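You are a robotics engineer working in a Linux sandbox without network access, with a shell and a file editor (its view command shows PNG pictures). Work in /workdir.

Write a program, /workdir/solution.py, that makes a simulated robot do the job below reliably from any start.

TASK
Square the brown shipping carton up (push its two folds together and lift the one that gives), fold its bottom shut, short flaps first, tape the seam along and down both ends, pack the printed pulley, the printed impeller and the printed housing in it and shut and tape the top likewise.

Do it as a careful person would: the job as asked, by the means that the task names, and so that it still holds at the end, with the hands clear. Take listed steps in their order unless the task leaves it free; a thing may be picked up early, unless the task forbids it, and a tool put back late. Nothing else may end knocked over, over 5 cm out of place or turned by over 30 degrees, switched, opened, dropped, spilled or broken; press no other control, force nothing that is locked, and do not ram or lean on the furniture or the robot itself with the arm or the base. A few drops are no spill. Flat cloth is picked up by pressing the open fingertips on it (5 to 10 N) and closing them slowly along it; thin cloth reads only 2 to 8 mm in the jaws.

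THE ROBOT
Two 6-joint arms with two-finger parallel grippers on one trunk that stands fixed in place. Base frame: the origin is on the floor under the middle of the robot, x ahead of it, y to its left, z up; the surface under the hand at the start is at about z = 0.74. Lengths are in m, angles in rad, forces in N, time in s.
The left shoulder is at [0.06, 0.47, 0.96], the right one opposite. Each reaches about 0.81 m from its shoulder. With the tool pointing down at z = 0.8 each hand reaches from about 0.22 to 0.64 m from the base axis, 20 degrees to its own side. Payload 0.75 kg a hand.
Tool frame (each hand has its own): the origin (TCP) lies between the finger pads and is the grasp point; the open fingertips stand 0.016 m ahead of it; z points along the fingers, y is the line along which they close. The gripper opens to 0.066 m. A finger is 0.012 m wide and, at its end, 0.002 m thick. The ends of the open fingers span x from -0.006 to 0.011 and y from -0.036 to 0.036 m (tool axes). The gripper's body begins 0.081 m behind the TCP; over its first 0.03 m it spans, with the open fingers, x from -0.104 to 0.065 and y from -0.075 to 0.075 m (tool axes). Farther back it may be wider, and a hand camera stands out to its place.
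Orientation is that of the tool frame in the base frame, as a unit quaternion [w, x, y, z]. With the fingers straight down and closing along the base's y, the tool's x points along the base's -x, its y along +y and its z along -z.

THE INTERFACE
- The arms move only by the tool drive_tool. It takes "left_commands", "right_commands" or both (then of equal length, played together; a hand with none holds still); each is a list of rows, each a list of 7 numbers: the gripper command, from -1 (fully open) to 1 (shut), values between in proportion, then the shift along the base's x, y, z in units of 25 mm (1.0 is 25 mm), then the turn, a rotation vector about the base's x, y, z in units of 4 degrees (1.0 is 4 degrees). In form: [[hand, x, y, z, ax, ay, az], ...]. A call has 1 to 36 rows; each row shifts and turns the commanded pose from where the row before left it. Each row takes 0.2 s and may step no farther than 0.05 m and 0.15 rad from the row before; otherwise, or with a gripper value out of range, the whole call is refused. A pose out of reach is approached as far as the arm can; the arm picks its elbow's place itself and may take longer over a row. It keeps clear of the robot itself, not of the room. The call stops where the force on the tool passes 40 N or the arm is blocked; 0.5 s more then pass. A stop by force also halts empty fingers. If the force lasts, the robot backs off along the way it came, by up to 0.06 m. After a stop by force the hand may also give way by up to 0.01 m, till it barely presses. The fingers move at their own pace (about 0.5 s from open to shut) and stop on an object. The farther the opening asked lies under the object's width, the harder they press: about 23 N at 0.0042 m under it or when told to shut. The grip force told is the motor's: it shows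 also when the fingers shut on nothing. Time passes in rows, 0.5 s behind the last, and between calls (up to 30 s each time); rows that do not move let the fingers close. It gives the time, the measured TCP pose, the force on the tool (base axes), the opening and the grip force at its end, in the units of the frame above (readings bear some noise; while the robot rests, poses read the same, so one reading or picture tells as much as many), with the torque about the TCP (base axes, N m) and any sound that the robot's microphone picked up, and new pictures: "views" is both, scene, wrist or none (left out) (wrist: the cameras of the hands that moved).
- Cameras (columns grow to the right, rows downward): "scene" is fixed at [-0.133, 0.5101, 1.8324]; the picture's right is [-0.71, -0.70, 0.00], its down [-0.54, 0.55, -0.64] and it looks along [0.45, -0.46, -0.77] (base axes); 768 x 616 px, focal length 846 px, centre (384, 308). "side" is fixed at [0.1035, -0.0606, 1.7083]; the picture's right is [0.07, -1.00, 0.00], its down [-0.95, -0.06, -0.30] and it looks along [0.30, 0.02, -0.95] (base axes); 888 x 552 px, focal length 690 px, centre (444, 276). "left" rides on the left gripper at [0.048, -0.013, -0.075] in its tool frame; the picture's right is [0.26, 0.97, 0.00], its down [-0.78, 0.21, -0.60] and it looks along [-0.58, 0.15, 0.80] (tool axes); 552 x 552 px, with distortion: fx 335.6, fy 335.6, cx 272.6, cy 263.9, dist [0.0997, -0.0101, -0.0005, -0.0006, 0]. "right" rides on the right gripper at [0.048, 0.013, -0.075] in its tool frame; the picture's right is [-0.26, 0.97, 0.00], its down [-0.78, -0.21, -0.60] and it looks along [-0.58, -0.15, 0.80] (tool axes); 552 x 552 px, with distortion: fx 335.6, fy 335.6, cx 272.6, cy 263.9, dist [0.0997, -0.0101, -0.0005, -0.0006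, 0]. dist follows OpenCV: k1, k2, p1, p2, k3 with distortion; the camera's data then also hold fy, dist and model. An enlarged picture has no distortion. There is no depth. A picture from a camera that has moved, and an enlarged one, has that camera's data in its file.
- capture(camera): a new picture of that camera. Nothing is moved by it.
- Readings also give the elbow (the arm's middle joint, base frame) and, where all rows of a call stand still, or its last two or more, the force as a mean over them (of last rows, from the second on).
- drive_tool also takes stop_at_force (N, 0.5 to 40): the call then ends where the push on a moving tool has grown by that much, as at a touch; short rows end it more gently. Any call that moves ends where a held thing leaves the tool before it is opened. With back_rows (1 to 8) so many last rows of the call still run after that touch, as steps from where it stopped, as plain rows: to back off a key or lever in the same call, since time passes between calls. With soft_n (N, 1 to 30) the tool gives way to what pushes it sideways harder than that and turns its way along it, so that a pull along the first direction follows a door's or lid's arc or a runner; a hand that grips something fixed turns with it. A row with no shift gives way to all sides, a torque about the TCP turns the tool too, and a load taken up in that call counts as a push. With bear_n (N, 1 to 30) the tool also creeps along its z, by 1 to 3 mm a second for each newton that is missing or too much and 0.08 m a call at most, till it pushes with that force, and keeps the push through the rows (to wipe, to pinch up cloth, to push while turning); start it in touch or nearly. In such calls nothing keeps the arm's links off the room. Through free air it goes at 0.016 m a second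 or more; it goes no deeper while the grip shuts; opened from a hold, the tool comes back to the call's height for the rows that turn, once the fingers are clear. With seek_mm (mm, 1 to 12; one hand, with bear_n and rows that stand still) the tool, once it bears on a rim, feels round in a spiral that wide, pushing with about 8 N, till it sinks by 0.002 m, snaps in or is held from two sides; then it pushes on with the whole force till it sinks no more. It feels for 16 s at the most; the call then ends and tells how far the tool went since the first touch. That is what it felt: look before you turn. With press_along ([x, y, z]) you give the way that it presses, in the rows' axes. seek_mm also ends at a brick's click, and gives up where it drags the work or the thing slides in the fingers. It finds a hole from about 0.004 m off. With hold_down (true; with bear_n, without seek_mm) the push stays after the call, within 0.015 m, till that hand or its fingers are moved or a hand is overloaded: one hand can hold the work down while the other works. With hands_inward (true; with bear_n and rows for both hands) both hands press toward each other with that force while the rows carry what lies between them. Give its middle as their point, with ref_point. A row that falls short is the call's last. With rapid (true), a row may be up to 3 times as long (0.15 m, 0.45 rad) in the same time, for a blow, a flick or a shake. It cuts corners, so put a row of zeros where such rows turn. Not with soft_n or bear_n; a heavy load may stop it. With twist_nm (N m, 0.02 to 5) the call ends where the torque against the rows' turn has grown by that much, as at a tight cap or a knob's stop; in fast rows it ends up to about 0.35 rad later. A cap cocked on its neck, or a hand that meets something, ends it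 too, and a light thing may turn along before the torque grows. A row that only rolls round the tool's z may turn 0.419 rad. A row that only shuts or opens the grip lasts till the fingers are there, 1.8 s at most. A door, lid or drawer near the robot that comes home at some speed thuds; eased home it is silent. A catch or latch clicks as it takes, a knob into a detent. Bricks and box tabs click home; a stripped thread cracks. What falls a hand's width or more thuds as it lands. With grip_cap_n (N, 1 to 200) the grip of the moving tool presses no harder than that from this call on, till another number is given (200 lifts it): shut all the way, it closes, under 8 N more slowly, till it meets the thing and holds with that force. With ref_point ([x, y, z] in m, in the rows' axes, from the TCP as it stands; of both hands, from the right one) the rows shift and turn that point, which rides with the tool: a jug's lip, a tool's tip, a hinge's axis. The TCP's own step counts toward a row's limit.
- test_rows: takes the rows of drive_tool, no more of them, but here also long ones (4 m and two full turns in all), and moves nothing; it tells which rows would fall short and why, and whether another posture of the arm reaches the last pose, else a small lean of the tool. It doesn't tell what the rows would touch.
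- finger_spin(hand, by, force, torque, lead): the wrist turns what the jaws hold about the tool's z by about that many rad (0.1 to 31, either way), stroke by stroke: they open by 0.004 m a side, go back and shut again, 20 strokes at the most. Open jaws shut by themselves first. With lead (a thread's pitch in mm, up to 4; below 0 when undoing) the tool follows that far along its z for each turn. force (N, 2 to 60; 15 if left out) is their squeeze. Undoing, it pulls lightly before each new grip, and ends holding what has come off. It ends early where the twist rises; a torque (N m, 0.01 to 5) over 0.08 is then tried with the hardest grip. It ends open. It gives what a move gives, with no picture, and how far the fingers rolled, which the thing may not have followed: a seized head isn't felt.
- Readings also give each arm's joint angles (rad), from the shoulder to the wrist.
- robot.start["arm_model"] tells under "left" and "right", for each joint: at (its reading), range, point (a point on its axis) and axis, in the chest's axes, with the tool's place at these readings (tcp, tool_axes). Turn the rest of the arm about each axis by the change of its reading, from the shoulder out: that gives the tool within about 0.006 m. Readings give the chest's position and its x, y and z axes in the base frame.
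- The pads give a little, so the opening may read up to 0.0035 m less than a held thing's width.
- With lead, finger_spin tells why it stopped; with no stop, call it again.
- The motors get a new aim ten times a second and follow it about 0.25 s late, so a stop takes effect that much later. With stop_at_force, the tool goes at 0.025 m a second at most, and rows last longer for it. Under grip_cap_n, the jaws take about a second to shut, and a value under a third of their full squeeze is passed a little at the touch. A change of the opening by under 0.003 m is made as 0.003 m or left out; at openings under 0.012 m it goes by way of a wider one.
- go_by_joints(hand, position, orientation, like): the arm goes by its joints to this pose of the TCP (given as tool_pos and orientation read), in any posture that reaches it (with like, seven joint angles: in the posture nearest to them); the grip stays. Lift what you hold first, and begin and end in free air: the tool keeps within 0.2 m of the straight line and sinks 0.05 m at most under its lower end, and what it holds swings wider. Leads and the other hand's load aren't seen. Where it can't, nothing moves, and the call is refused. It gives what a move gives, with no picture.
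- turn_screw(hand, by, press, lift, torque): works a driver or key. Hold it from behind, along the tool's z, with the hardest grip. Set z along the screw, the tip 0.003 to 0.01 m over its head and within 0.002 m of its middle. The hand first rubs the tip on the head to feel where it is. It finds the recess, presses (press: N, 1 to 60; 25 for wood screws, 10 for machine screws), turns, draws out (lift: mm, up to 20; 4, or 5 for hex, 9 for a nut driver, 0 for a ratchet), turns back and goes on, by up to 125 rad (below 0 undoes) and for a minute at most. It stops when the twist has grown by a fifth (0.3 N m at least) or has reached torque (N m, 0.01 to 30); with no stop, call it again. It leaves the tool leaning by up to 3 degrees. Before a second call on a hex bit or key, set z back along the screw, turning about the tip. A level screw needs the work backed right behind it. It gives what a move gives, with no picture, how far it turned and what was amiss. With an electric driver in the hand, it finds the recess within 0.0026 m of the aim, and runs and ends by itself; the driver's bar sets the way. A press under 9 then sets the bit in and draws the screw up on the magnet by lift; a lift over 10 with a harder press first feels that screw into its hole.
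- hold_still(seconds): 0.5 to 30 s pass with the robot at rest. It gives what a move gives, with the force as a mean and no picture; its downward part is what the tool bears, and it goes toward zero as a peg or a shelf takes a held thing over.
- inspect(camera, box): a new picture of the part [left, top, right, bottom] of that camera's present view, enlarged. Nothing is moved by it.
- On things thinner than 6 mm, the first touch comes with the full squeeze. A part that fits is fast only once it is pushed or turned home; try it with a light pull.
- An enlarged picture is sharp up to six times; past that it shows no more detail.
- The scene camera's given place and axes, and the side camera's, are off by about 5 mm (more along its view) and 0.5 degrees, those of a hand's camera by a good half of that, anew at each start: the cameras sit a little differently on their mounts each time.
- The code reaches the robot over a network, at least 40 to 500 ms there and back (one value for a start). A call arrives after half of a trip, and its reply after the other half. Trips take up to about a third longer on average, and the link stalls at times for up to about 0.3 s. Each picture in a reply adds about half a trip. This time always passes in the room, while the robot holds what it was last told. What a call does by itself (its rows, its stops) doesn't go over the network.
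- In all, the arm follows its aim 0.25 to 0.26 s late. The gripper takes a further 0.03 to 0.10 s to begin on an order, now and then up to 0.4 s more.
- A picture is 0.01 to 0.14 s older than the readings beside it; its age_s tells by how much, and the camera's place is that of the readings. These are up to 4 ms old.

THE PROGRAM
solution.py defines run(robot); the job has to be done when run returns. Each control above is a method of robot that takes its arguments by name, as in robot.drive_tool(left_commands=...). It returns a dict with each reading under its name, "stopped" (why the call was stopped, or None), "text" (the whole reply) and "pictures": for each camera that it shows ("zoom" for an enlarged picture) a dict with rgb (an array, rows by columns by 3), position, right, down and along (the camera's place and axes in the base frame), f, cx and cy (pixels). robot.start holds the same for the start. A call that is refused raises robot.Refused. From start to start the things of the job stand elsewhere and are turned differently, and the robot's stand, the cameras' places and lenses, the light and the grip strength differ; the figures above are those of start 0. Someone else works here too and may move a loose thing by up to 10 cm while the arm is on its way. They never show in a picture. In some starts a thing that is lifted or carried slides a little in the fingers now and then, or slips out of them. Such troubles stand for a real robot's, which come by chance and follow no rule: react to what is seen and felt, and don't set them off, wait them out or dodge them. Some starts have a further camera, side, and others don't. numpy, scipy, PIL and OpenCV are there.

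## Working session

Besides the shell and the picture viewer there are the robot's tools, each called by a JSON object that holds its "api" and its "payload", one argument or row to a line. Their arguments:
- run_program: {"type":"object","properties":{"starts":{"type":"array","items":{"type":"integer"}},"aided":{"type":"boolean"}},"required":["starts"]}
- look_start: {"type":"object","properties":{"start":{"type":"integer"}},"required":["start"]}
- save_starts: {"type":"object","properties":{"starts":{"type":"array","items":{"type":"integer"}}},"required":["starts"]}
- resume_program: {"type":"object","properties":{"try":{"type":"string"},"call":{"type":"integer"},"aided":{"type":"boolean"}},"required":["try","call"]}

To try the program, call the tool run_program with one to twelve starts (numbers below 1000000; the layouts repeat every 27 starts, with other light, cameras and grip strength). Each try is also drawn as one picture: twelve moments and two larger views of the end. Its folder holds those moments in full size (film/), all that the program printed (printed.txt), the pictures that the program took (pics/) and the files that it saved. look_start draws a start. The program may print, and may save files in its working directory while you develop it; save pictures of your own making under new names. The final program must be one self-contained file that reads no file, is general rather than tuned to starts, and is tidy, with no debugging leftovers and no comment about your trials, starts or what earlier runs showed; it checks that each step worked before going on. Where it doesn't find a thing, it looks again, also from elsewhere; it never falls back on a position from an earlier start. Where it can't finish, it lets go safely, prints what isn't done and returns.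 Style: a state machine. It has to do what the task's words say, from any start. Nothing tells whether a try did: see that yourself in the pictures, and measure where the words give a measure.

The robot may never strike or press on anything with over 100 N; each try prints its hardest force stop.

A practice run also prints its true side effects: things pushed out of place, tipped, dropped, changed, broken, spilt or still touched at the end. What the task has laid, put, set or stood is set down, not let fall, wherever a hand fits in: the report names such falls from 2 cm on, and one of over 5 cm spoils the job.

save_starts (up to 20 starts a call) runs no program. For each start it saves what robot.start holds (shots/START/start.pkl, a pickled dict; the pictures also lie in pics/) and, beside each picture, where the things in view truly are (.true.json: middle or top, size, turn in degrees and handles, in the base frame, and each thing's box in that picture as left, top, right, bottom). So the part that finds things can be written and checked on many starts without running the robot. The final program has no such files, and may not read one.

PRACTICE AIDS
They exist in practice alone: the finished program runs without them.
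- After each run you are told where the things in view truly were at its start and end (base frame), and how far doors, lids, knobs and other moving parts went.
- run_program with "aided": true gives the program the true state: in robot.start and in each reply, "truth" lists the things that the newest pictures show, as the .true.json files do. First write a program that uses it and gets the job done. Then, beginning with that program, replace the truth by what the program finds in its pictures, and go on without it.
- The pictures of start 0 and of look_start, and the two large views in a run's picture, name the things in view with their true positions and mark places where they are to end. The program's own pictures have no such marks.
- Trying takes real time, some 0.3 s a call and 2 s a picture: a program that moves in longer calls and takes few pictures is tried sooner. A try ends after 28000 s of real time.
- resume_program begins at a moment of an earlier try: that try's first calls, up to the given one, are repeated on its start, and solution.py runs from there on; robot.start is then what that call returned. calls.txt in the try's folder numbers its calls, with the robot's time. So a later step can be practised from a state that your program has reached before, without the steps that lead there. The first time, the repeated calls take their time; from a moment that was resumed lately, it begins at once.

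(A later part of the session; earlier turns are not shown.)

```bash
cd /workdir && cat src/40_carton.py src/50_sight.py src/60_ground.py
```

```text
# ------------------------------------------------------------------ carton

LONG, WIDE, FLAP, CARD = 0.22, 0.15, 0.075, 0.0035
WALLS = ("front", "left", "back", "right")
SHORT_WALLS, LONG_WALLS = ("left", "right"), ("front", "back")
CREASE = {"front": 0.0513, "back": 0.0513, "left": 0.0475, "right": 0.0475}  # from a wall's middle to its flaps
TOP, BOTTOM = 1, -1


class Carton:
    """The carton's place and shape. Its x runs to the left wall, y to the back wall and z to the top flaps.

    It rests with one end up (TOP or BOTTOM), or lies with a wall down. The angle between the front and the left
    wall is its square; a flap's angle is 0 in line with its wall and 90 when shut. Both are in degrees.
    """

    def __init__(self, rest, place, yaw, square=90.0, flaps=None):
        self.rest, self.yaw, self.square = rest, yaw, square
        self.flaps = dict(flaps or {(wall, end): 0.0 for wall in WALLS for end in (TOP, BOTTOM)})
        if rest in WALLS:
            middle, along, out, _ = self.wall(rest)
            R, height = np.array([along, np.cross(-out, along), -out]), middle @ out + CARD / 2
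        else:
            R = np.diag([1.0, rest, rest])
            height = max(CREASE[wall] + max(FLAP * math.cos(rad(self.flaps[wall, -rest])), CARD / 2) for wall in WALLS)
        self.pose = Pose(vec(place[0], place[1], TABLE + height), turn(EZ * yaw) @ R)

    def but(self, **changes):
        """A copy with some things changed."""
        flaps = {**self.flaps, **changes.pop("flaps", {})}
        return Carton(**{"rest": self.rest, "place": self.pose.p, "yaw": self.yaw, "square": self.square, **changes},
                      flaps=flaps)

    def moved(self, motion):
        """The carton as it comes to rest after this motion."""
        pose = motion @ self.pose
        downs = {**{wall: self.wall(wall)[2] for wall in WALLS}, TOP: -EZ, BOTTOM: EZ}
        rest = min(downs, key=lambda key: pose.R[2] @ downs[key])
        along = pose.R @ (self.wall(rest)[1] if rest in WALLS else EX)
        return self.but(rest=rest, place=pose.p, yaw=bearing(along))

    def wall(self, name):
        """A wall's middle, its level direction and its outward normal in the carton's axes, and its length."""
        slant = vec(-math.cos(rad(self.square)), math.sin(rad(self.square)), 0)
        sign = 1 if name in ("front", "left") else -1
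        if name in LONG_WALLS:
            middle, along, length = -sign * slant * WIDE / 2, sign * EX, LONG
        else:
            middle, along, length = sign * EX * LONG / 2, sign * slant, WIDE
        out = vec(along[1], -along[0], 0)
        return middle + out * CARD / 2, along, out, length

    def hinge(self, name):
        """The middle of the crease of a wall's upper flap, and the wall's outward normal."""
        middle, _, out, _ = self.wall(name)
        return self.pose @ (middle + EZ * self.rest * CREASE[name]), self.pose.R @ out

    def facing(self, walls):
        """Which of two opposite walls faces which hand."""
        return dict(zip(HANDS, sorted(walls, key=lambda wall: -self.pose.R[1] @ self.wall(wall)[2])))

    def upper(self, walls):
        """The angles of these walls' upper flaps."""
        return [self.flaps[wall, self.rest] for wall in walls]

    def panels(self):
        """The corners of the walls and flaps: for each wall the wall itself, its top flap and its bottom flap."""
        quads = []
        for name in WALLS:
            middle, along, out, length = self.wall(name)
            side, rise = along * (length + CARD) / 2, EZ * CREASE[name]
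            quads.append([middle - side - rise, middle + side - rise, middle + side + rise, middle - side + rise])
            for end in (TOP, BOTTOM):
                angle, root, side = rad(self.flaps[name, end]), middle + rise * end, along * (length / 2 - 0.003)
                reach = (EZ * end * math.cos(angle) - out * math.sin(angle)) * FLAP
                quads.append([root - side, root + side, root + side + reach, root - side + reach])
        return self.pose @ np.array(quads)

    def apart(self, other):
        """The farthest that a corner of the walls lies from its like."""
        return float(np.linalg.norm(self.panels()[::3] - other.panels()[::3], axis=-1).max())


# ------------------------------------------------------------------- sight


def cylinder(u, v, radius, low, high):
    ring = np.linspace(0, 2 * math.pi, 20, endpoint=False)
    return np.array([[u + radius * math.cos(t), v + radius * math.sin(t), z] for z in (low, high) for t in ring])


def block(us, vs, zs):
    return np.array([[u, v, z] for u in us for v in vs for z in zs])


# A shape gives, for each colour, convex solids in the thing's own axes, with the origin on its underside.
PARTS = {"pulley": {"red": [cylinder(0, 0, 0.026, 0, 0.02), cylinder(0, 0, 0.01, 0, 0.03)]},
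         "impeller": {"navy": [cylinder(0, 0, 0.0265, 0, 0.024)]},
         "housing": {"yellow": [block((-0.03, 0.03), (-0.02, 0.02), (0, 0.034)),
                                block((-0.038, 0.038), (-0.022, 0.022), (0, 0.003))]}}
ON_EDGE = Pose(vec(0, 0.013, 0.026), turn(EX * math.pi / 2))
GUN = {"orange": [cylinder(0.0355, 0.009, 0.054, 0.004, 0.053)],
       "blue": [cylinder(0.0355, 0.009, 0.037, 0.05, 0.054), block((-0.153, -0.033), (-0.0285, -0.0085), (0.014, 0.044))]}
GUN_FRAME = block((-0.045, 0.155), (-0.063, 0.0), (0, 0.055))
WORKTOP = Map(0.005, (0.14, 0.72), (-0.8, 0.66))


def placed(x, y, yaw, z=TABLE):
    return Pose(vec(x, y, z), turn(EZ * yaw))


def climb(score, values, steps, halvings=4):
    """Seeks the highest score near the given values, one value at a time and in ever smaller steps."""
    values = np.array(values, float)
    best = score(values)
    for k in range(halvings + 1):
        before = -math.inf
        while best > before:
            before = best
            for step in np.concatenate([np.diag(steps), -np.diag(steps)]) / 2 ** k:
                while (trial := score(values + step)) > best + 1e-6:
                    values, best = values + step, trial
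    return best, values


def cover(views, shape, pose):
    """The evidence under a shape's outlines."""
    total = 0.0
    for view in views:
        for colour, solids in shape.items():
            window, mask = view.outline([pose @ solid for solid in solids])
            total += float((view.evidence(colour)[window] * mask).sum())
    return total


def likeness(views, shape, pose):
    """From 0 to 1: how well the two best views show the shape's colours inside its outlines and not around them."""
    marks = [0.0, 0.0]
    for view in views:
        inside = around = area = 0.0
        for colour, solids in shape.items():
            halo = 1 + int(0.012 * view.focal[0] / norm(pose.p - view.pose.p))
            window, mask = view.outline([pose @ solid for solid in solids], halo)
            seen = view.mask(colour)[window]
            inside += (seen * mask).sum()
            around += (seen * (cv2.dilate(mask, box_kernel(2 * halo + 1)) - mask)).sum()
            area += mask.sum()
        marks.append((inside - around) / (area + 60))
    return float(np.mean(sorted(marks)[-2:]))


def spots(views, colour, z, radius, count, grid=WORKTOP):
    """The places where the views, laid over each other at that height, show most of a colour."""
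    points = grid.at(z)
    votes = sum(view.sample(view.evidence(colour), points) for view in views)
    votes = cv2.GaussianBlur(votes, (0, 0), 0.5 * radius / grid.cell)
    found = []
    for _ in range(count):
        found.append(grid.xy[np.unravel_index(votes.argmax(), votes.shape)])
        votes[np.linalg.norm(grid.xy - found[-1], axis=-1) < 2.5 * radius] = -1e3
    return found


def around(place, reach):
    return Map(0.005, (place[0] - reach, place[0] + reach), (place[1] - reach, place[1] + reach))


def fit_shape(views, shape, places, yaws, z=TABLE):
    """The best pose of a shape that lies at one of the places, and its likeness."""
    fits = []
    for place in places:
        def score(values):
            return cover(views, shape, placed(*values, z))

        start = max((climb(score, [*place[:2], yaw], [0.008, 0.008, 0], 0) for yaw in yaws), key=lambda fit: fit[0])
        pose = placed(*climb(score, start[1], [0.004, 0.004, 0.16 if len(yaws) > 1 else 0], 3)[1], z)
        fits.append((pose, likeness(views, shape, pose)))
    return max(fits, key=lambda fit: fit[1])


def find_part(views, name, gun, grid=WORKTOP, z=TABLE):
    """A part's pose, with its y along the line on which to grip it, and whether any line will do; or None."""
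    shape, yaws = PARTS[name], np.radians([0, 30, 60, 90, 120, 150])
    (colour, solids), = shape.items()
    places = spots(views, colour, z + 0.018, 0.025, 5 if grid is WORKTOP else 2, grid)
    if gun:
        body = gun @ np.linspace((-0.15, -0.0185, 0), (0.06, 0.005, 0), 12)
        places = [place for place in places if np.linalg.norm(body[:, :2] - place, axis=1).min() > 0.05]
    if not places:
        return None
    pose, mark = fit_shape(views, shape, places, yaws if name == "housing" else [0], z)
    if name != "housing" and mark < 0.75:
        edge, edge_mark = fit_shape(views, {colour: [ON_EDGE @ solid for solid in solids]}, places, yaws, z)
        if edge_mark > max(mark + 0.1, 0.5):
            return edge, False
    return (pose, name != "housing") if mark > 0.4 else None


def find_gun(views, grid=WORKTOP):
    """The pose of the tape gun as it lies on the table, or None."""
    hub = vec(0.0355, 0.009, 0)
    shape = {colour: [solid - hub for solid in solids] for colour, solids in GUN.items()}
    places = spots(views, "blue", TABLE + 0.053, 0.04, 4, grid)
    pose, mark = fit_shape(views, shape, places, np.radians(np.arange(0, 360, 15)))
    return pose - pose.R @ hub if mark > 0.3 else None


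EDGE_STEPS = (np.arange(10) + 0.5) / 10


def carton_score(views, carton, edges=True):
    """How well the carton's outline covers brown, and how well its edges lie on edges of the pictures."""
    quads = carton.panels()
    total = cover(views, {"brown": quads}, Pose(np.zeros(3), np.eye(3)))
    if not edges:
        return total
    weights = np.ones((len(WALLS), 3, 4))
    weights[:, 0] = 0, 1, 0, 0
    weights[:, 1:, 0] = [[min(abs(carton.flaps[wall, end]) / 40, 1) for end in (TOP, BOTTOM)] for wall in WALLS]
    first, last = quads.reshape(-1, 3), np.roll(quads, -1, 1).reshape(-1, 3)
    points = first[:, None] + (last - first)[:, None] * EDGE_STEPS[:, None]
    origin, u, v = quads[:, 0], quads[:, 1] - quads[:, 0], quads[:, 3] - quads[:, 0]
    dual = np.linalg.inv(np.stack([u, v, np.cross(u, v)], -1))
    local = np.einsum("qij,eskj->eski".replace("k", "q"), dual, points[:, :, None] - origin)
    for view in views:
        eye = np.einsum("qij,qj->qi", dual, view.pose.p - origin)
        share = local[..., 2] / (local[..., 2] - eye[:, 2] + 1e-12)
        hit = local[..., :2] + share[..., None] * (eye[:, :2] - local[..., :2])
        hidden = ((share > 0.004) & (share < 1) & (np.abs(hit - 0.5) < 0.49).all(-1)).any(-1)
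        dx, dy = (view.pixel(last) - view.pixel(first)).T[..., None]
        length = np.hypot(dx, dy) + 1e-6
        xx, xy, yy = np.moveaxis(view.sample(view.slopes(), points), -1, 0)
        across = np.sqrt(np.maximum(xx * dy * dy - 2 * xy * dx * dy + yy * dx * dx, 0)) / length
        marks = (np.tanh(across / 0.04) - 0.3) * (~hidden & (xx > 0)) * np.minimum(length, 500)
        total += 0.8 * float(weights.ravel() @ marks.sum(-1))
    return total


def fit_carton(views, carton, walls=WALLS, squares=True, edges=True):
    """Fits the carton's place, its square and the upper flaps of these walls, starting from the one given."""
    keys = [(wall, carton.rest) for wall in walls if carton.rest not in WALLS]
    keys = [key for key in keys if key[0] in LONG_WALLS or min(carton.upper(LONG_WALLS)) < 30]

    def build(values):
        return carton.but(place=values[:2], yaw=values[2], square=float(np.clip(values[3], 2, 135)),
                          flaps=dict(zip(keys, values[4:])))

    def rough(values):
        return carton_score(views, build(values), False)

    def fine(values):
        return carton_score(views, build(values)) - 15 * np.minimum(np.abs(values - start)[4:], 40).sum()

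    start = values = vec(*carton.pose.p[:2], carton.yaw, carton.square, *(carton.flaps[key] for key in keys))
    steps = vec(0.004, 0.004, 0.04, 4 * squares, *[4] * len(keys))
    best, values = climb(rough, values, steps * (np.arange(len(steps)) < 4) * 4, 2)
    for _ in range((1 + bool(keys)) * edges):
        for i in range(4, len(values)):
            trials = [np.where(np.arange(len(values)) == i, angle, values) for angle in range(-75, 126, 3)]
            values = max(trials + [values], key=fine)
        best, values = climb(fine, values, steps, 3)
    return best, build(values)


def carton_likeness(views, carton):
    return likeness(views, {"brown": list(carton.panels() - carton.pose.p)}, Pose(carton.pose.p, np.eye(3)))


def best_carton(views, guesses, keep, walls=WALLS, squares=True):
    """The guesses are fitted by their outlines, and the best of them by their edges too."""
    rough = sorted((fit_carton(views, guess, (), squares, False) for guess in guesses), key=lambda fit: -fit[0])
    kept = []
    for _, carton in rough:
        if len(kept) < keep and all(carton.rest != other.rest or carton.apart(other) > 0.01 for other in kept):
            kept.append(carton)
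    return max((fit_carton(views, carton, walls, squares) for carton in kept), key=lambda fit: fit[0])


def find_flat_carton(views):
    guesses = [Carton("front", place, rad(yaw), 2) for place in spots(views, "brown", TABLE + 0.01, 0.12, 2)
               for yaw in (30, 90, 150)]
    carton = best_carton(views, guesses, 1, squares=False)[1]
    fits = [fit_carton(views, carton.but(yaw=carton.yaw + flip), squares=False) for flip in (0, math.pi)]
    carton = max(fits, key=lambda fit: fit[0])[1]
    return carton if carton_likeness(views, carton) > 0.6 else None


def find_carton(views, guesses, anyhow):
    """The carton, if it is much like one of the guesses, wherever it stands; with anyhow, also if it is not."""
    place, = spots(views, "brown", guesses[0].pose.p[2], 0.1, 1, around(guesses[0].pose.p, 0.25))
    score, carton = best_carton(views, guesses + [guess.but(place=place) for guess in guesses], 2)
    if anyhow:
        turns = [Pose(np.zeros(3), turn(EZ * rad(yaw)) @ turn(tumble)) for yaw in (0, 45, 90, 135)
                 for tumble in (0 * EZ, EX * math.pi / 2, EY * math.pi / 2, -EY * math.pi / 2)]
        others = [guesses[0].moved(motion).but(place=place) for motion in turns]
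        other_score, other = best_carton(views, others + [others[0].but(square=20)], 3)
        carton = other if other_score > 1.03 * score else carton
    return carton if carton_likeness(views, carton) > (0.6 if anyhow else 0.78) else None


def follow_carton(views, carton):
    """The carton's present place, its shape being known."""
    place, = spots(views, "brown", carton.pose.p[2], 0.1, 1, around(carton.pose.p, 0.15))
    return best_carton(views, [carton, carton.but(place=place)], 2, (), False)[1]


def gun_hold(dip, u=-0.052, w=0.024):
    """The hand's pose in the gun's axes."""
    return Pose(vec(u, -0.0185, w), axes(slanted(EX, dip), y=-EY))


def fit_hold(views, tool, hold):
    """How the gun sits in the hand: it can swing between the pads and slide along them."""
    def score(values):
        return cover(views, GUN, tool @ gun_hold(*values).inverse())

    start = deg(math.asin(-hold.R[2, 2])), hold.p[0], hold.p[2]
    return gun_hold(*climb(score, start, [4, 0.004, 0.002], 3)[1])


# ------------------------------------------------------------------ ground

HAND_BODY = np.concatenate([
    block((-0.006, 0.006), (-0.035, 0.035), [TIP]), block((-0.008, 0.008), (-0.043, 0.043), [0]),
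    block((-0.025, 0.025), (-0.066, 0.066), [-0.045]), block((-0.022, 0.022), (-0.078, 0, 0.078), (-0.075, -0.11)),
    block((0.035, 0.065), (-0.03, 0.03), (-0.07, -0.1)), block((-0.11, -0.05), (-0.021, 0.021), (-0.085, -0.14)),
    block((-0.03, 0.03), (-0.03, 0.03), [-0.2])])
STAND_EDGE, STAND_TOP = 0.165, 0.85  # the robot's own platform
GRIP_HEIGHT = 0.022  # of the grasp point over a part's underside


def solids_of(shape, pose):
    return [pose @ solid for solids in shape.values() for solid in solids]


def stamp(heights, solids):
    """A height map with these solids standing on it."""
    heights = heights.copy()
    for solid in solids:
        mask = np.zeros(heights.shape, np.uint8)
        cv2.fillConvexPoly(mask, cv2.convexHull(np.stack(WORKTOP.index(solid)[::-1], -1).astype(np.int32)), 1)
        heights[mask > 0] = np.maximum(heights[mask > 0], solid[:, 2].max())
    return heights


def clearance(heights, points):
    """How far the points stay from all that stands on a height map."""
    near = (heights > TABLE) & (np.linalg.norm(WORKTOP.xy - points[:, :2].mean(0), axis=-1) < 0.3)
    aside = np.linalg.norm(points[:, None, :2] - WORKTOP.xy[near], axis=-1)
    return float(np.hypot(aside, np.maximum(points[:, 2:] - heights[near], 0)).min(initial=1))


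class Ground:
    """The table's near edge, and the heights of what stands on the table and is no part of the job."""

    def __init__(self, views, known):
        def bare(z):
            seen = sum(view.sample(view.mask("table"), WORKTOP.at(z)) > 0.9 for view in views) > 0
            return cv2.morphologyEx(seen.astype(np.uint8), cv2.MORPH_CLOSE, box_kernel(3)) > 0

        x, y = np.moveaxis(WORKTOP.xy, -1, 0)
        table = bare(TABLE)
        self.edge = float(x[np.argmax(table[:, np.abs(y[0]) < 0.55].mean(1) > 0.3), 0])
        job = cv2.dilate((stamp(np.zeros(x.shape), known) > 0).astype(np.uint8), box_kernel(9)) > 0
        taken = ~table & ~job & (x > self.edge + 0.02)
        taken = cv2.morphologyEx(taken.astype(np.uint8), cv2.MORPH_OPEN, box_kernel(3)) > 0
        behind = np.maximum.accumulate(taken, axis=0)
        slope = behind * 0.03 + 1.5 * WORKTOP.cell * np.cumsum(behind, axis=0)
        self.heights = TABLE + np.where(bare(TABLE + 0.05), 0.04 * taken, slope)
        self.heights[x < STAND_EDGE] = STAND_TOP
        self.depth = float(x[taken & (y > -0.12) & (y < 0.12)].min(initial=0.72))


def grips(hand, part, any_line, dips, bearings=range(0, 360, 15)):
    """The poses in which a hand can take a part that stands so, or set it down so."""
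    lines = [heading(rad(angle)) for angle in bearings] if any_line else [part.R[:, 0], -part.R[:, 0]]
    poses = (Pose(part.p + EZ * GRIP_HEIGHT, leaning(line, dip)) for dip in dips for line in lines)
    return [pose for pose in poses if ease(hand, [pose + EZ * 0.09, pose]) > 0.03]


def roomiest(hand, poses, heights):
    """Of some poses the one with room for the hand, an easy posture and steep fingers; or None."""
    def worth(pose):
        room = min(clearance(heights, pose @ HAND_BODY), 0.02)
        return 100 * room + 2 * min(ease(hand, [pose]), 0.2) - pose.R[2, 2] - 0.05 * abs(inverse(hand, pose)[5])

    return max(poses, key=worth, default=None)
```

```bash
cd /workdir && sed -n 1,400p src/70_job.py
```

```text
# --------------------------------------------------------------------- job

NO_PUSH = {hand: np.zeros(3) for hand in HANDS}
GAPS = {"pulley": (0.02, 0.058), "impeller": (0.02, 0.058), "housing": (0.028, 0.048), "gun": (0.016, 0.028)}
SLOTS = {"pulley": (-0.027, -0.036), "housing": (0.027, -0.032), "impeller": (-0.008, 0.036)}  # along and across
FLOOR = TABLE + 2 * CARD
ROLLER, TEETH, ROLLER_RADIUS = vec(0.142, -0.051, 0.028), vec(0.1295, -0.0255, 0.028), 0.012
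AT_WALL = LONG / 2 + CARD + ROLLER_RADIUS  # from the carton's middle to the roller on an end wall
FAR_LEAN, NEAR_LEAN = 17, 56
GUN_ALOFT = Pose(vec(0.4, -0.42, 1.04), axes(-EZ, x=-EY))
MOST_VISITS = 9


def flap_axes(out, angle):
    """Along a flap from its crease, and the normal of its outer face."""
    c, s = math.cos(rad(angle)), math.sin(rad(angle))
    return EZ * c - out * s, out * c + EZ * s


def stations(first, last, step):
    return np.linspace(first, last, max(math.ceil(abs(last - first) / step), 1) + 1)


class Job:
    """The state machine. A state is a method that gives the name of the next state, or None to choose anew."""

    def __init__(self, robot):
        self.robot, self.arms = robot, Arms(robot)
        self.fixed = [name for name in robot.start["pictures"] if name not in HANDS]
        self.errors, self.lookout = {}, {hand: [forward(hand, PARK)] for hand in HANDS}
        self.carton = self.expected = self.ground = self.gun = self.home = self.hold = self.seam = None
        self.middle, self.shelf, self.drift, self.laid = 0.39, 0.36, 0.0, False
        self.parts, self.held, self.taped, self.packed, self.visits = {}, {}, set(), set(), Counter()

    def run(self):
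        state = "calibrate"
        while state != "done":
            self.visits[state, len(self.taped)] += 1
            if state != "choose" and self.visits[state, len(self.taped)] > MOST_VISITS or self.visits["trouble"] > 25:
                return self.give_up(state)
            try:
                state = getattr(self, state)() or "choose"
            except (Trouble, self.robot.Refused) as trouble:
                print("%s: %s" % (state, trouble))
                self.visits["trouble"] += 1
                self.back_off()
                state = "choose" if self.ground else state

    @property
    def end(self):
        """The end of the carton that is to be shut next."""
        return TOP if BOTTOM in self.taped else BOTTOM

    def choose(self):
        """Looks at the carton and picks the step that its state calls for."""
        if "gun" in self.held.values() or self.gun.apart(self.home)[0] > 0.025:
            return "return_gun"
        self.see_carton()
        carton = self.carton
        if self.laid and min(carton.upper(LONG_WALLS)) > 75 and carton.rest == self.end:
            self.taped.add(self.end)
        self.laid = False
        if TOP in self.taped:
            return "finish"
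        if self.in_the_way():
            return "clear"
        if carton.rest in LONG_WALLS and carton.square < 60:
            return "lay" if carton.square < 10 and self.lies_amiss() else "square_up"
        if carton.rest != self.end:
            return "roll"
        if self.stands_amiss():
            return "turn"
        if self.to_pack():
            return "spread" if max(carton.upper(LONG_WALLS)) > -35 else "pack"
        return "fold_short" if min(carton.upper(SHORT_WALLS)) < 78 else "fold_long"

    def finish(self):
        self.arms.swing({hand: PARK for hand in HANDS})
        print("The carton is packed and taped shut.")
        return "done"

    def give_up(self, state):
        try:
            if self.held.get("right") == "gun":
                self.return_gun()
            for hand in list(self.held):
                self.put_aside(hand)
            self.arms.swing({hand: PARK for hand in HANDS})
        except (Trouble, self.robot.Refused) as trouble:
            print("Letting go: %s" % trouble)
        steps = {"taping the bottom": BOTTOM in self.taped, **{"packing the " + name: name in self.packed for name in PARTS},
                 "taping the top": TOP in self.taped}
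        print("Stuck at %s. Not done: %s." % (state, ", ".join(step for step, done in steps.items() if not done)))

    def back_off(self):
        """After trouble: lets go of the carton, notes what is still in the hands and lifts them clear."""
        arms = self.arms
        for hand in sorted(HANDS, key=lambda hand: hand not in self.held):
            if not self.holds(hand):
                self.held.pop(hand, None)
                arms.load[hand], arms.contact[hand] = (0.0, np.zeros(3)), EZ * TIP
            back = arms.pose(hand) - arms.pose(hand).R[:, 2] * 0.03
            high = back + EZ * np.clip(1.0 - back.p[2], 0, 0.15)
            moves = [lambda: arms.press({hand: np.zeros(3)}),
                     lambda: hand in self.held or arms.set_grip({hand: opening(arms.gap(hand) + 0.015)}, grip_cap_n=200),
                     lambda: arms.move({hand: back}, step=0.015), lambda: arms.move({hand: high}, step=0.025),
                     lambda: arms.anchor(hand, arms.aim[hand])]
            for move in moves:
                try:
                    move()
                except (Trouble, self.robot.Refused):
                    continue

    # ---- looking

    def pictures(self, hands=HANDS):
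        views = []
        for name in (*hands, *self.fixed):
            self.arms.reading = reply = self.robot.capture(camera=name)
            views.append(View(name, reply["pictures"][name], self.arms).correct(self.arms.zero, self.errors))
        return views

    def withdraw(self, hands=HANDS, choice=0):
        """The hands go up to where they look at the middle of the table."""
        self.arms.grip.update({hand: OPEN for hand in hands if hand not in self.held})
        self.arms.swing({hand: self.lookout[hand][choice % len(self.lookout[hand])] for hand in hands})

    def peer(self, hand, target, choice=0):
        """Pictures of a place on the table with the hand's camera over it."""
        poses = [peering(hand, vec(*target[:2], TABLE), azimuth, dip, 0.4) for dip in (69, 55) for azimuth in range(0, 360, 45)]
        poses = [pose for pose in poses if ease(hand, [pose]) > 0.1 and pose.p[1] * SIDE[hand] > 0.05]
        if poses:
            poses.sort(key=lambda pose: np.abs(inverse(hand, pose)[3:] - PARK[3:]).sum())
            self.arms.grip[hand] = OPEN
            self.arms.swing({hand: poses[choice % len(poses)]})
        return self.pictures([hand])

    def sweep(self, hands=HANDS, choice=0):
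        """Pictures of the table from above, half by half."""
        views = []
        for hand in hands:
            for y in (0.1, 0.3, 0.5):
                views += self.peer(hand, vec(0.42, y * SIDE[hand]), choice)
            self.withdraw([hand])
        return views

    def calibrate(self):
        arms, views = self.arms, []
        shift = np.radians([3, -2, 2, 8, -5, 15]) * (self.visits["calibrate", 0] - 1)
        for k in range(len(SURVEY)):
            arms.swing({"left": SURVEY[k - 3] + shift, "right": SURVEY[k] + shift}, rest=1, views="wrist")
            views += [View(hand, arms.reading["pictures"][hand], arms) for hand in HANDS]
        arms.swing({hand: PARK for hand in HANDS})
        for hand in HANDS:
            arms.anchor(hand, PARK)
        views += self.pictures(())
        calibration = Calibration(views)
        if not calibration.run():
            raise Trouble("the cameras' pictures of the table do not agree")
        self.errors = calibration.errors
        cameras = [view.pose.p for view in views[-len(self.fixed):]]
        for hand in HANDS:
            arms.set_zero(hand, calibration.zero[hand])
            self.lookout[hand] = lookouts(hand, vec(self.middle, 0, 0.82), cameras)
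        return "survey"

    def survey(self):
        """Finds all things and the free room, and settles where the work is done."""
        views = self.pictures(()) + self.sweep(choice=self.visits["survey", 0] - 1) + self.pictures()
        self.gun = self.home = find_gun(views)
        self.carton = find_flat_carton(views)
        self.parts = {name: find_part(views, name, self.gun) for name in PARTS}
        for name, found in {"tape gun": self.gun, "carton": self.carton, **self.parts}.items():
            if found is None:
                raise Trouble("the %s is not seen" % name)
        self.ground = Ground(views, self.solids())
        self.middle = float(np.clip(self.ground.depth - 0.19, 0.375, 0.395))
        self.shelf = max(0.34, self.flat_place()[1] + 0.375)

    def see_carton(self):
        for choice in range(3):
            self.withdraw(choice=3 * choice)
            views = self.pictures()
            carton = find_carton(views, [guess for guess in (self.expected, self.carton) if guess], choice > 0)
            if carton:
                self.carton, self.expected = carton, None
                for name in set(PARTS) - self.packed - set(self.held.values()):
                    self.parts[name] = find_part(views, name, self.gun) or self.parts[name]
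                return
        raise Trouble("the carton is not seen")

    def confirm_carton(self):
        """With the hands about to touch it, makes sure that the carton is still where it was seen."""
        carton = follow_carton(self.pictures(), self.carton)
        if carton.apart(self.carton) > 0.012:
            self.carton = carton
            raise Trouble("the carton has been moved")

    def solids(self, but=None):
        solids = [] if but == "carton" else list(self.carton.panels())
        solids += solids_of(GUN, self.gun) + [self.gun @ GUN_FRAME]
        for name in set(PARTS) - self.packed - {but}:
            solids += solids_of(PARTS[name], self.parts[name][0])
        return solids

    def heights(self, but=None):
        return stamp(self.ground.heights, self.solids(but))

    # ---- the parts

    def holds(self, hand):
        low, high = GAPS.get(self.held.get(hand), (1, 0))
        return low < self.arms.gap(hand) < high

    def check_hold(self, hand):
        if not self.holds(hand):
            raise Trouble("the %s is not in the %s hand" % (self.held[hand], hand))

    def in_the_way(self):
        if self.to_pack():
            names = [name for name in self.to_pack() if not self.packing_grips(name)]
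        else:
            names = [name for name in set(PARTS) - self.packed if self.parts[name][0].p[1] < self.shelf - 0.02]
        return list(self.held.values()) or sorted(names, key=lambda name: -self.parts[name][0].p[1])

    def to_pack(self):
        return [name for name in PARTS if name not in self.packed] if self.end == self.carton.rest == TOP else []

    def packing_grips(self, name):
        return grips("left", *self.parts[name], [70])

    def seek_part(self, name):
        """Looks for a part that is not where it was: in the carton, then all over the table."""
        if self.to_pack() and self.is_inside(name):
            return self.packed.add(name)
        self.withdraw()
        for choice in range(2):
            found = find_part(self.sweep(choice=choice), name, self.gun)
            if found:
                self.parts[name] = found
                return None
        raise Trouble("the %s is not seen" % name)

    def pick(self, hand, name, choices):
        """Takes a part by the best of the grips that choices() gives. Gives the part's pose in the hand, or None."""
        arms = self.arms
        arms.grip[hand] = OPEN
        for _ in range(4):
            grip = roomiest(hand, choices(), self.heights(name))
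            if grip is None:
                return None
            arms.swing({hand: grip + EZ * 0.09})
            arms.move({hand: grip + EZ * 0.05})
            was = self.parts[name][0]
            found = find_part(self.pictures([hand]), name, self.gun, around(was.p, 0.12))
            if found is None:
                arms.move({hand: grip + EZ * 0.12})
                return self.seek_part(name)
            self.parts[name] = found
            if norm(found[0].p - was.p) < 0.015 and (near := sorted(choices(), key=lambda pose: pose.apart(grip)[1])):
                if near[0].apart(grip)[1] < 0.3:
                    return self.close_on(hand, name, near[0])
            arms.move({hand: grip + EZ * 0.09})
        raise Trouble("the %s keeps moving" % name)

    def close_on(self, hand, name, grip):
        arms = self.arms
        arms.move({hand: grip + EZ * 0.035})
        arms.settle([hand])
        arms.move({hand: grip}, step=0.012)
        if arms.miss(hand)[2] > 0.006:
            raise Trouble("the fingers came down on something")
        self.held[hand] = name
        arms.set_grip({hand: SHUT})
        self.check_hold(hand)
        self.hold = Pose(grip.p - EZ * GRIP_HEIGHT, placed(0, 0, bearing(np.cross(grip.R[:, 1], EZ))).R).inverse() @ grip
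        arms.move({hand: grip + EZ * 0.08}, step=0.025)
        self.check_hold(hand)
        return self.hold

    def release(self, hand, width=0.066):
        self.check_hold(hand)
        self.arms.set_grip({hand: opening(width)})
        return self.held.pop(hand)

    def put_aside(self, hand):
        """Sets the held part down: the left hand out of the carton's way, the right hand in the left's reach."""
        arms, name = self.arms, self.held[hand]
        heights = self.heights(name)
        wish = vec(0.35, self.shelf) if hand == "left" else vec(0.4, 0.1)
        room = cv2.distanceTransform((heights <= TABLE).astype(np.uint8), cv2.DIST_L2, 5) * WORKTOP.cell
        x, y = np.moveaxis(WORKTOP.xy, -1, 0)
        cost = np.linalg.norm(WORKTOP.xy - wish, axis=-1) + 10 * np.maximum(0.062 - room, 0)
        cost[(x < self.ground.edge + 0.045) | (y < (self.shelf if hand == "left" else -0.02))] = math.inf
        for k in np.argsort(cost, axis=None)[:600:3]:
            parts = [placed(x.flat[k], y.flat[k], rad(angle)) for angle in range(0, 360, 15)]
            if name == "housing":
                parts = [part for part in parts if abs(part.R[1, 0]) > 0.9]
            parts = [part for part in parts if grips("left", part, False, [70]) and
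                     ease(hand, [part @ self.hold + EZ * 0.08, part @ self.hold]) > 0.05]
            if parts:
                break
        else:
            raise Trouble("there is no room for the %s" % name)
        put = roomiest(hand, [part @ self.hold for part in parts], heights)
        arms.swing({hand: put + EZ * 0.08})
        arms.move({hand: put + EZ * 0.02})
        arms.move({hand: put + EZ * 0.001}, step=0.008)
        self.release(hand)
        self.parts[name] = put @ self.hold.inverse(), name != "housing"
        arms.move({hand: put + EZ * 0.09}, step=0.03)
        self.parts[name] = find_part(self.pictures([hand]), name, self.gun, around(put.p, 0.08)) or self.parts[name]

    def clear(self):
        """Takes the parts out of the way of the carton and the hands."""
        for hand in list(self.held):
            self.put_aside(hand)
        for name in self.in_the_way():
            def choices(hand):
                return grips(hand, *self.parts[name], (90, 80, 70, 60, 50))

            hand = "left" if choices("left") else "right"
            if hand == "right":
                self.withdraw(["left"])
            if self.pick(hand, name, lambda: choices(hand)) is None:
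                break
            self.put_aside(hand)
            if hand == "right":
                break

    def is_inside(self, name):
        """Looks down into the carton for a part."""
        self.arms.grip["left"] = OPEN
        for azimuth in (-90, -45):
            self.arms.swing({"left": peering("left", level(self.carton.pose.p) + EZ * FLOOR, azimuth, 74, 0.36)})
            if find_part(self.pictures(["left"]), name, self.gun, around(self.carton.pose.p, 0.07), FLOOR):
                return True
        return False

    def pack(self):
        """Lowers one part into the carton, the hand leaning so that its body passes between the flaps."""
        arms, name = self.arms, self.to_pack()[0]
        self.withdraw(["right"])
        if self.pick("left", name, lambda: self.packing_grips(name)) is None:
            return
        along, across = SLOTS[name]
        _, left = self.carton.hinge(self.carton.facing(LONG_WALLS)["left"])
        middle = Pose(level(self.carton.pose.p) + left * across + EZ * (FLOOR + GRIP_HEIGHT + 0.003),
                      leaning(left * np.sign(across), 70))
        slot = middle + np.cross(left, EZ) * along
        arms.shift({"left": EZ * 0.13})
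        arms.swing({"left": middle + EZ * 0.21})
        self.confirm_carton()
        arms.move({"left": middle + EZ * 0.11}, step=0.03)
        arms.settle(["left"])
        arms.follow({"left": [middle + EZ * 0.055, slot + EZ * 0.04, slot]}, step=0.012)
        if arms.miss("left")[2] > 0.01:
            raise Trouble("the %s does not go down into the carton" % name)
        self.release("left", arms.gap("left") + 0.01)
        arms.follow({"left": [slot + EZ * 0.04, middle + EZ * 0.055, middle + EZ * 0.21]}, step=0.025)
        if not self.is_inside(name):
            raise Trouble("the %s is not seen in the carton" % name)
        self.packed.add(name)

    # ---- erecting the carton

    def flat_place(self):
        """Where the flat carton's middle has to lie for the right hand to find room beside the tape gun."""
        gun = max(solid[:, 1].max() for solid in solids_of(GUN, self.gun))
        return vec(self.middle, max(-0.1, gun + 0.14 + (LONG + WIDE) / 2), 0)

    def lies_amiss(self):
        return norm(level(self.carton.pose.p) - self.flat_place()) > 0.025 or abs(wrap(self.carton.yaw - math.pi / 2)) > 0.14

    def lay(self):
        """Slides the flat carton under the fingertips until its folds face the hands."""
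        arms, carton = self.arms, self.carton
        centre = level(carton.pose.p) + EZ * (TABLE + 0.01)
        angle, shift = np.clip(wrap(math.pi / 2 - carton.yaw), -0.8, 0.8), self.flat_place() - level(centre)

        def easiest(hand, offset, angle, shift):
            point = centre + heading(carton.yaw) * offset
            tools = [tip_at(point, leaning(heading(rad(azimuth)), dip))
                     for azimuth in -SIDE[hand] * np.arange(0, 121, 15) for dip in (70, 55, 42)]
            paths = [[tool.about(centre, EZ * angle * t) + shift * t for t in np.linspace(0, 1, 9)] for tool in tools]
            return max(paths, key=lambda path: min(ease(hand, [path[0] + EZ * 0.06] + path), 0.2) + 0.03 * path[0].R[1, 2] * -SIDE[hand])

        paths = {hand: easiest(hand, 0.11 * SIDE[hand], angle, shift) for hand in HANDS}
        if min(ease(hand, paths[hand]) for hand in HANDS) < 0.1:
            angle, shift[0] = 0, min(shift[0], self.ground.depth - 0.02 - carton.panels()[..., 0].max(), key=abs)
            paths = {"right": easiest("right", 0, angle, shift)}
        arms.swing({hand: path[0] + EZ * 0.06 for hand, path in paths.items()})
        self.confirm_carton()
        arms.move({hand: path[0] + EZ * 0.015 for hand, path in paths.items()})
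        arms.move({hand: path[0] for hand, path in paths.items()}, step=0.006)
        arms.press({hand: -EZ * (6 + 4 / len(paths)) for hand in paths})
        self.expected = carton.but(place=centre + shift, yaw=carton.yaw + angle)
        arms.follow(paths, step=0.015, twist=0.06)
        arms.press({hand: np.zeros(3) for hand in paths})
        arms.shift({hand: EZ * 0.07 for hand in paths}, step=0.025)
```

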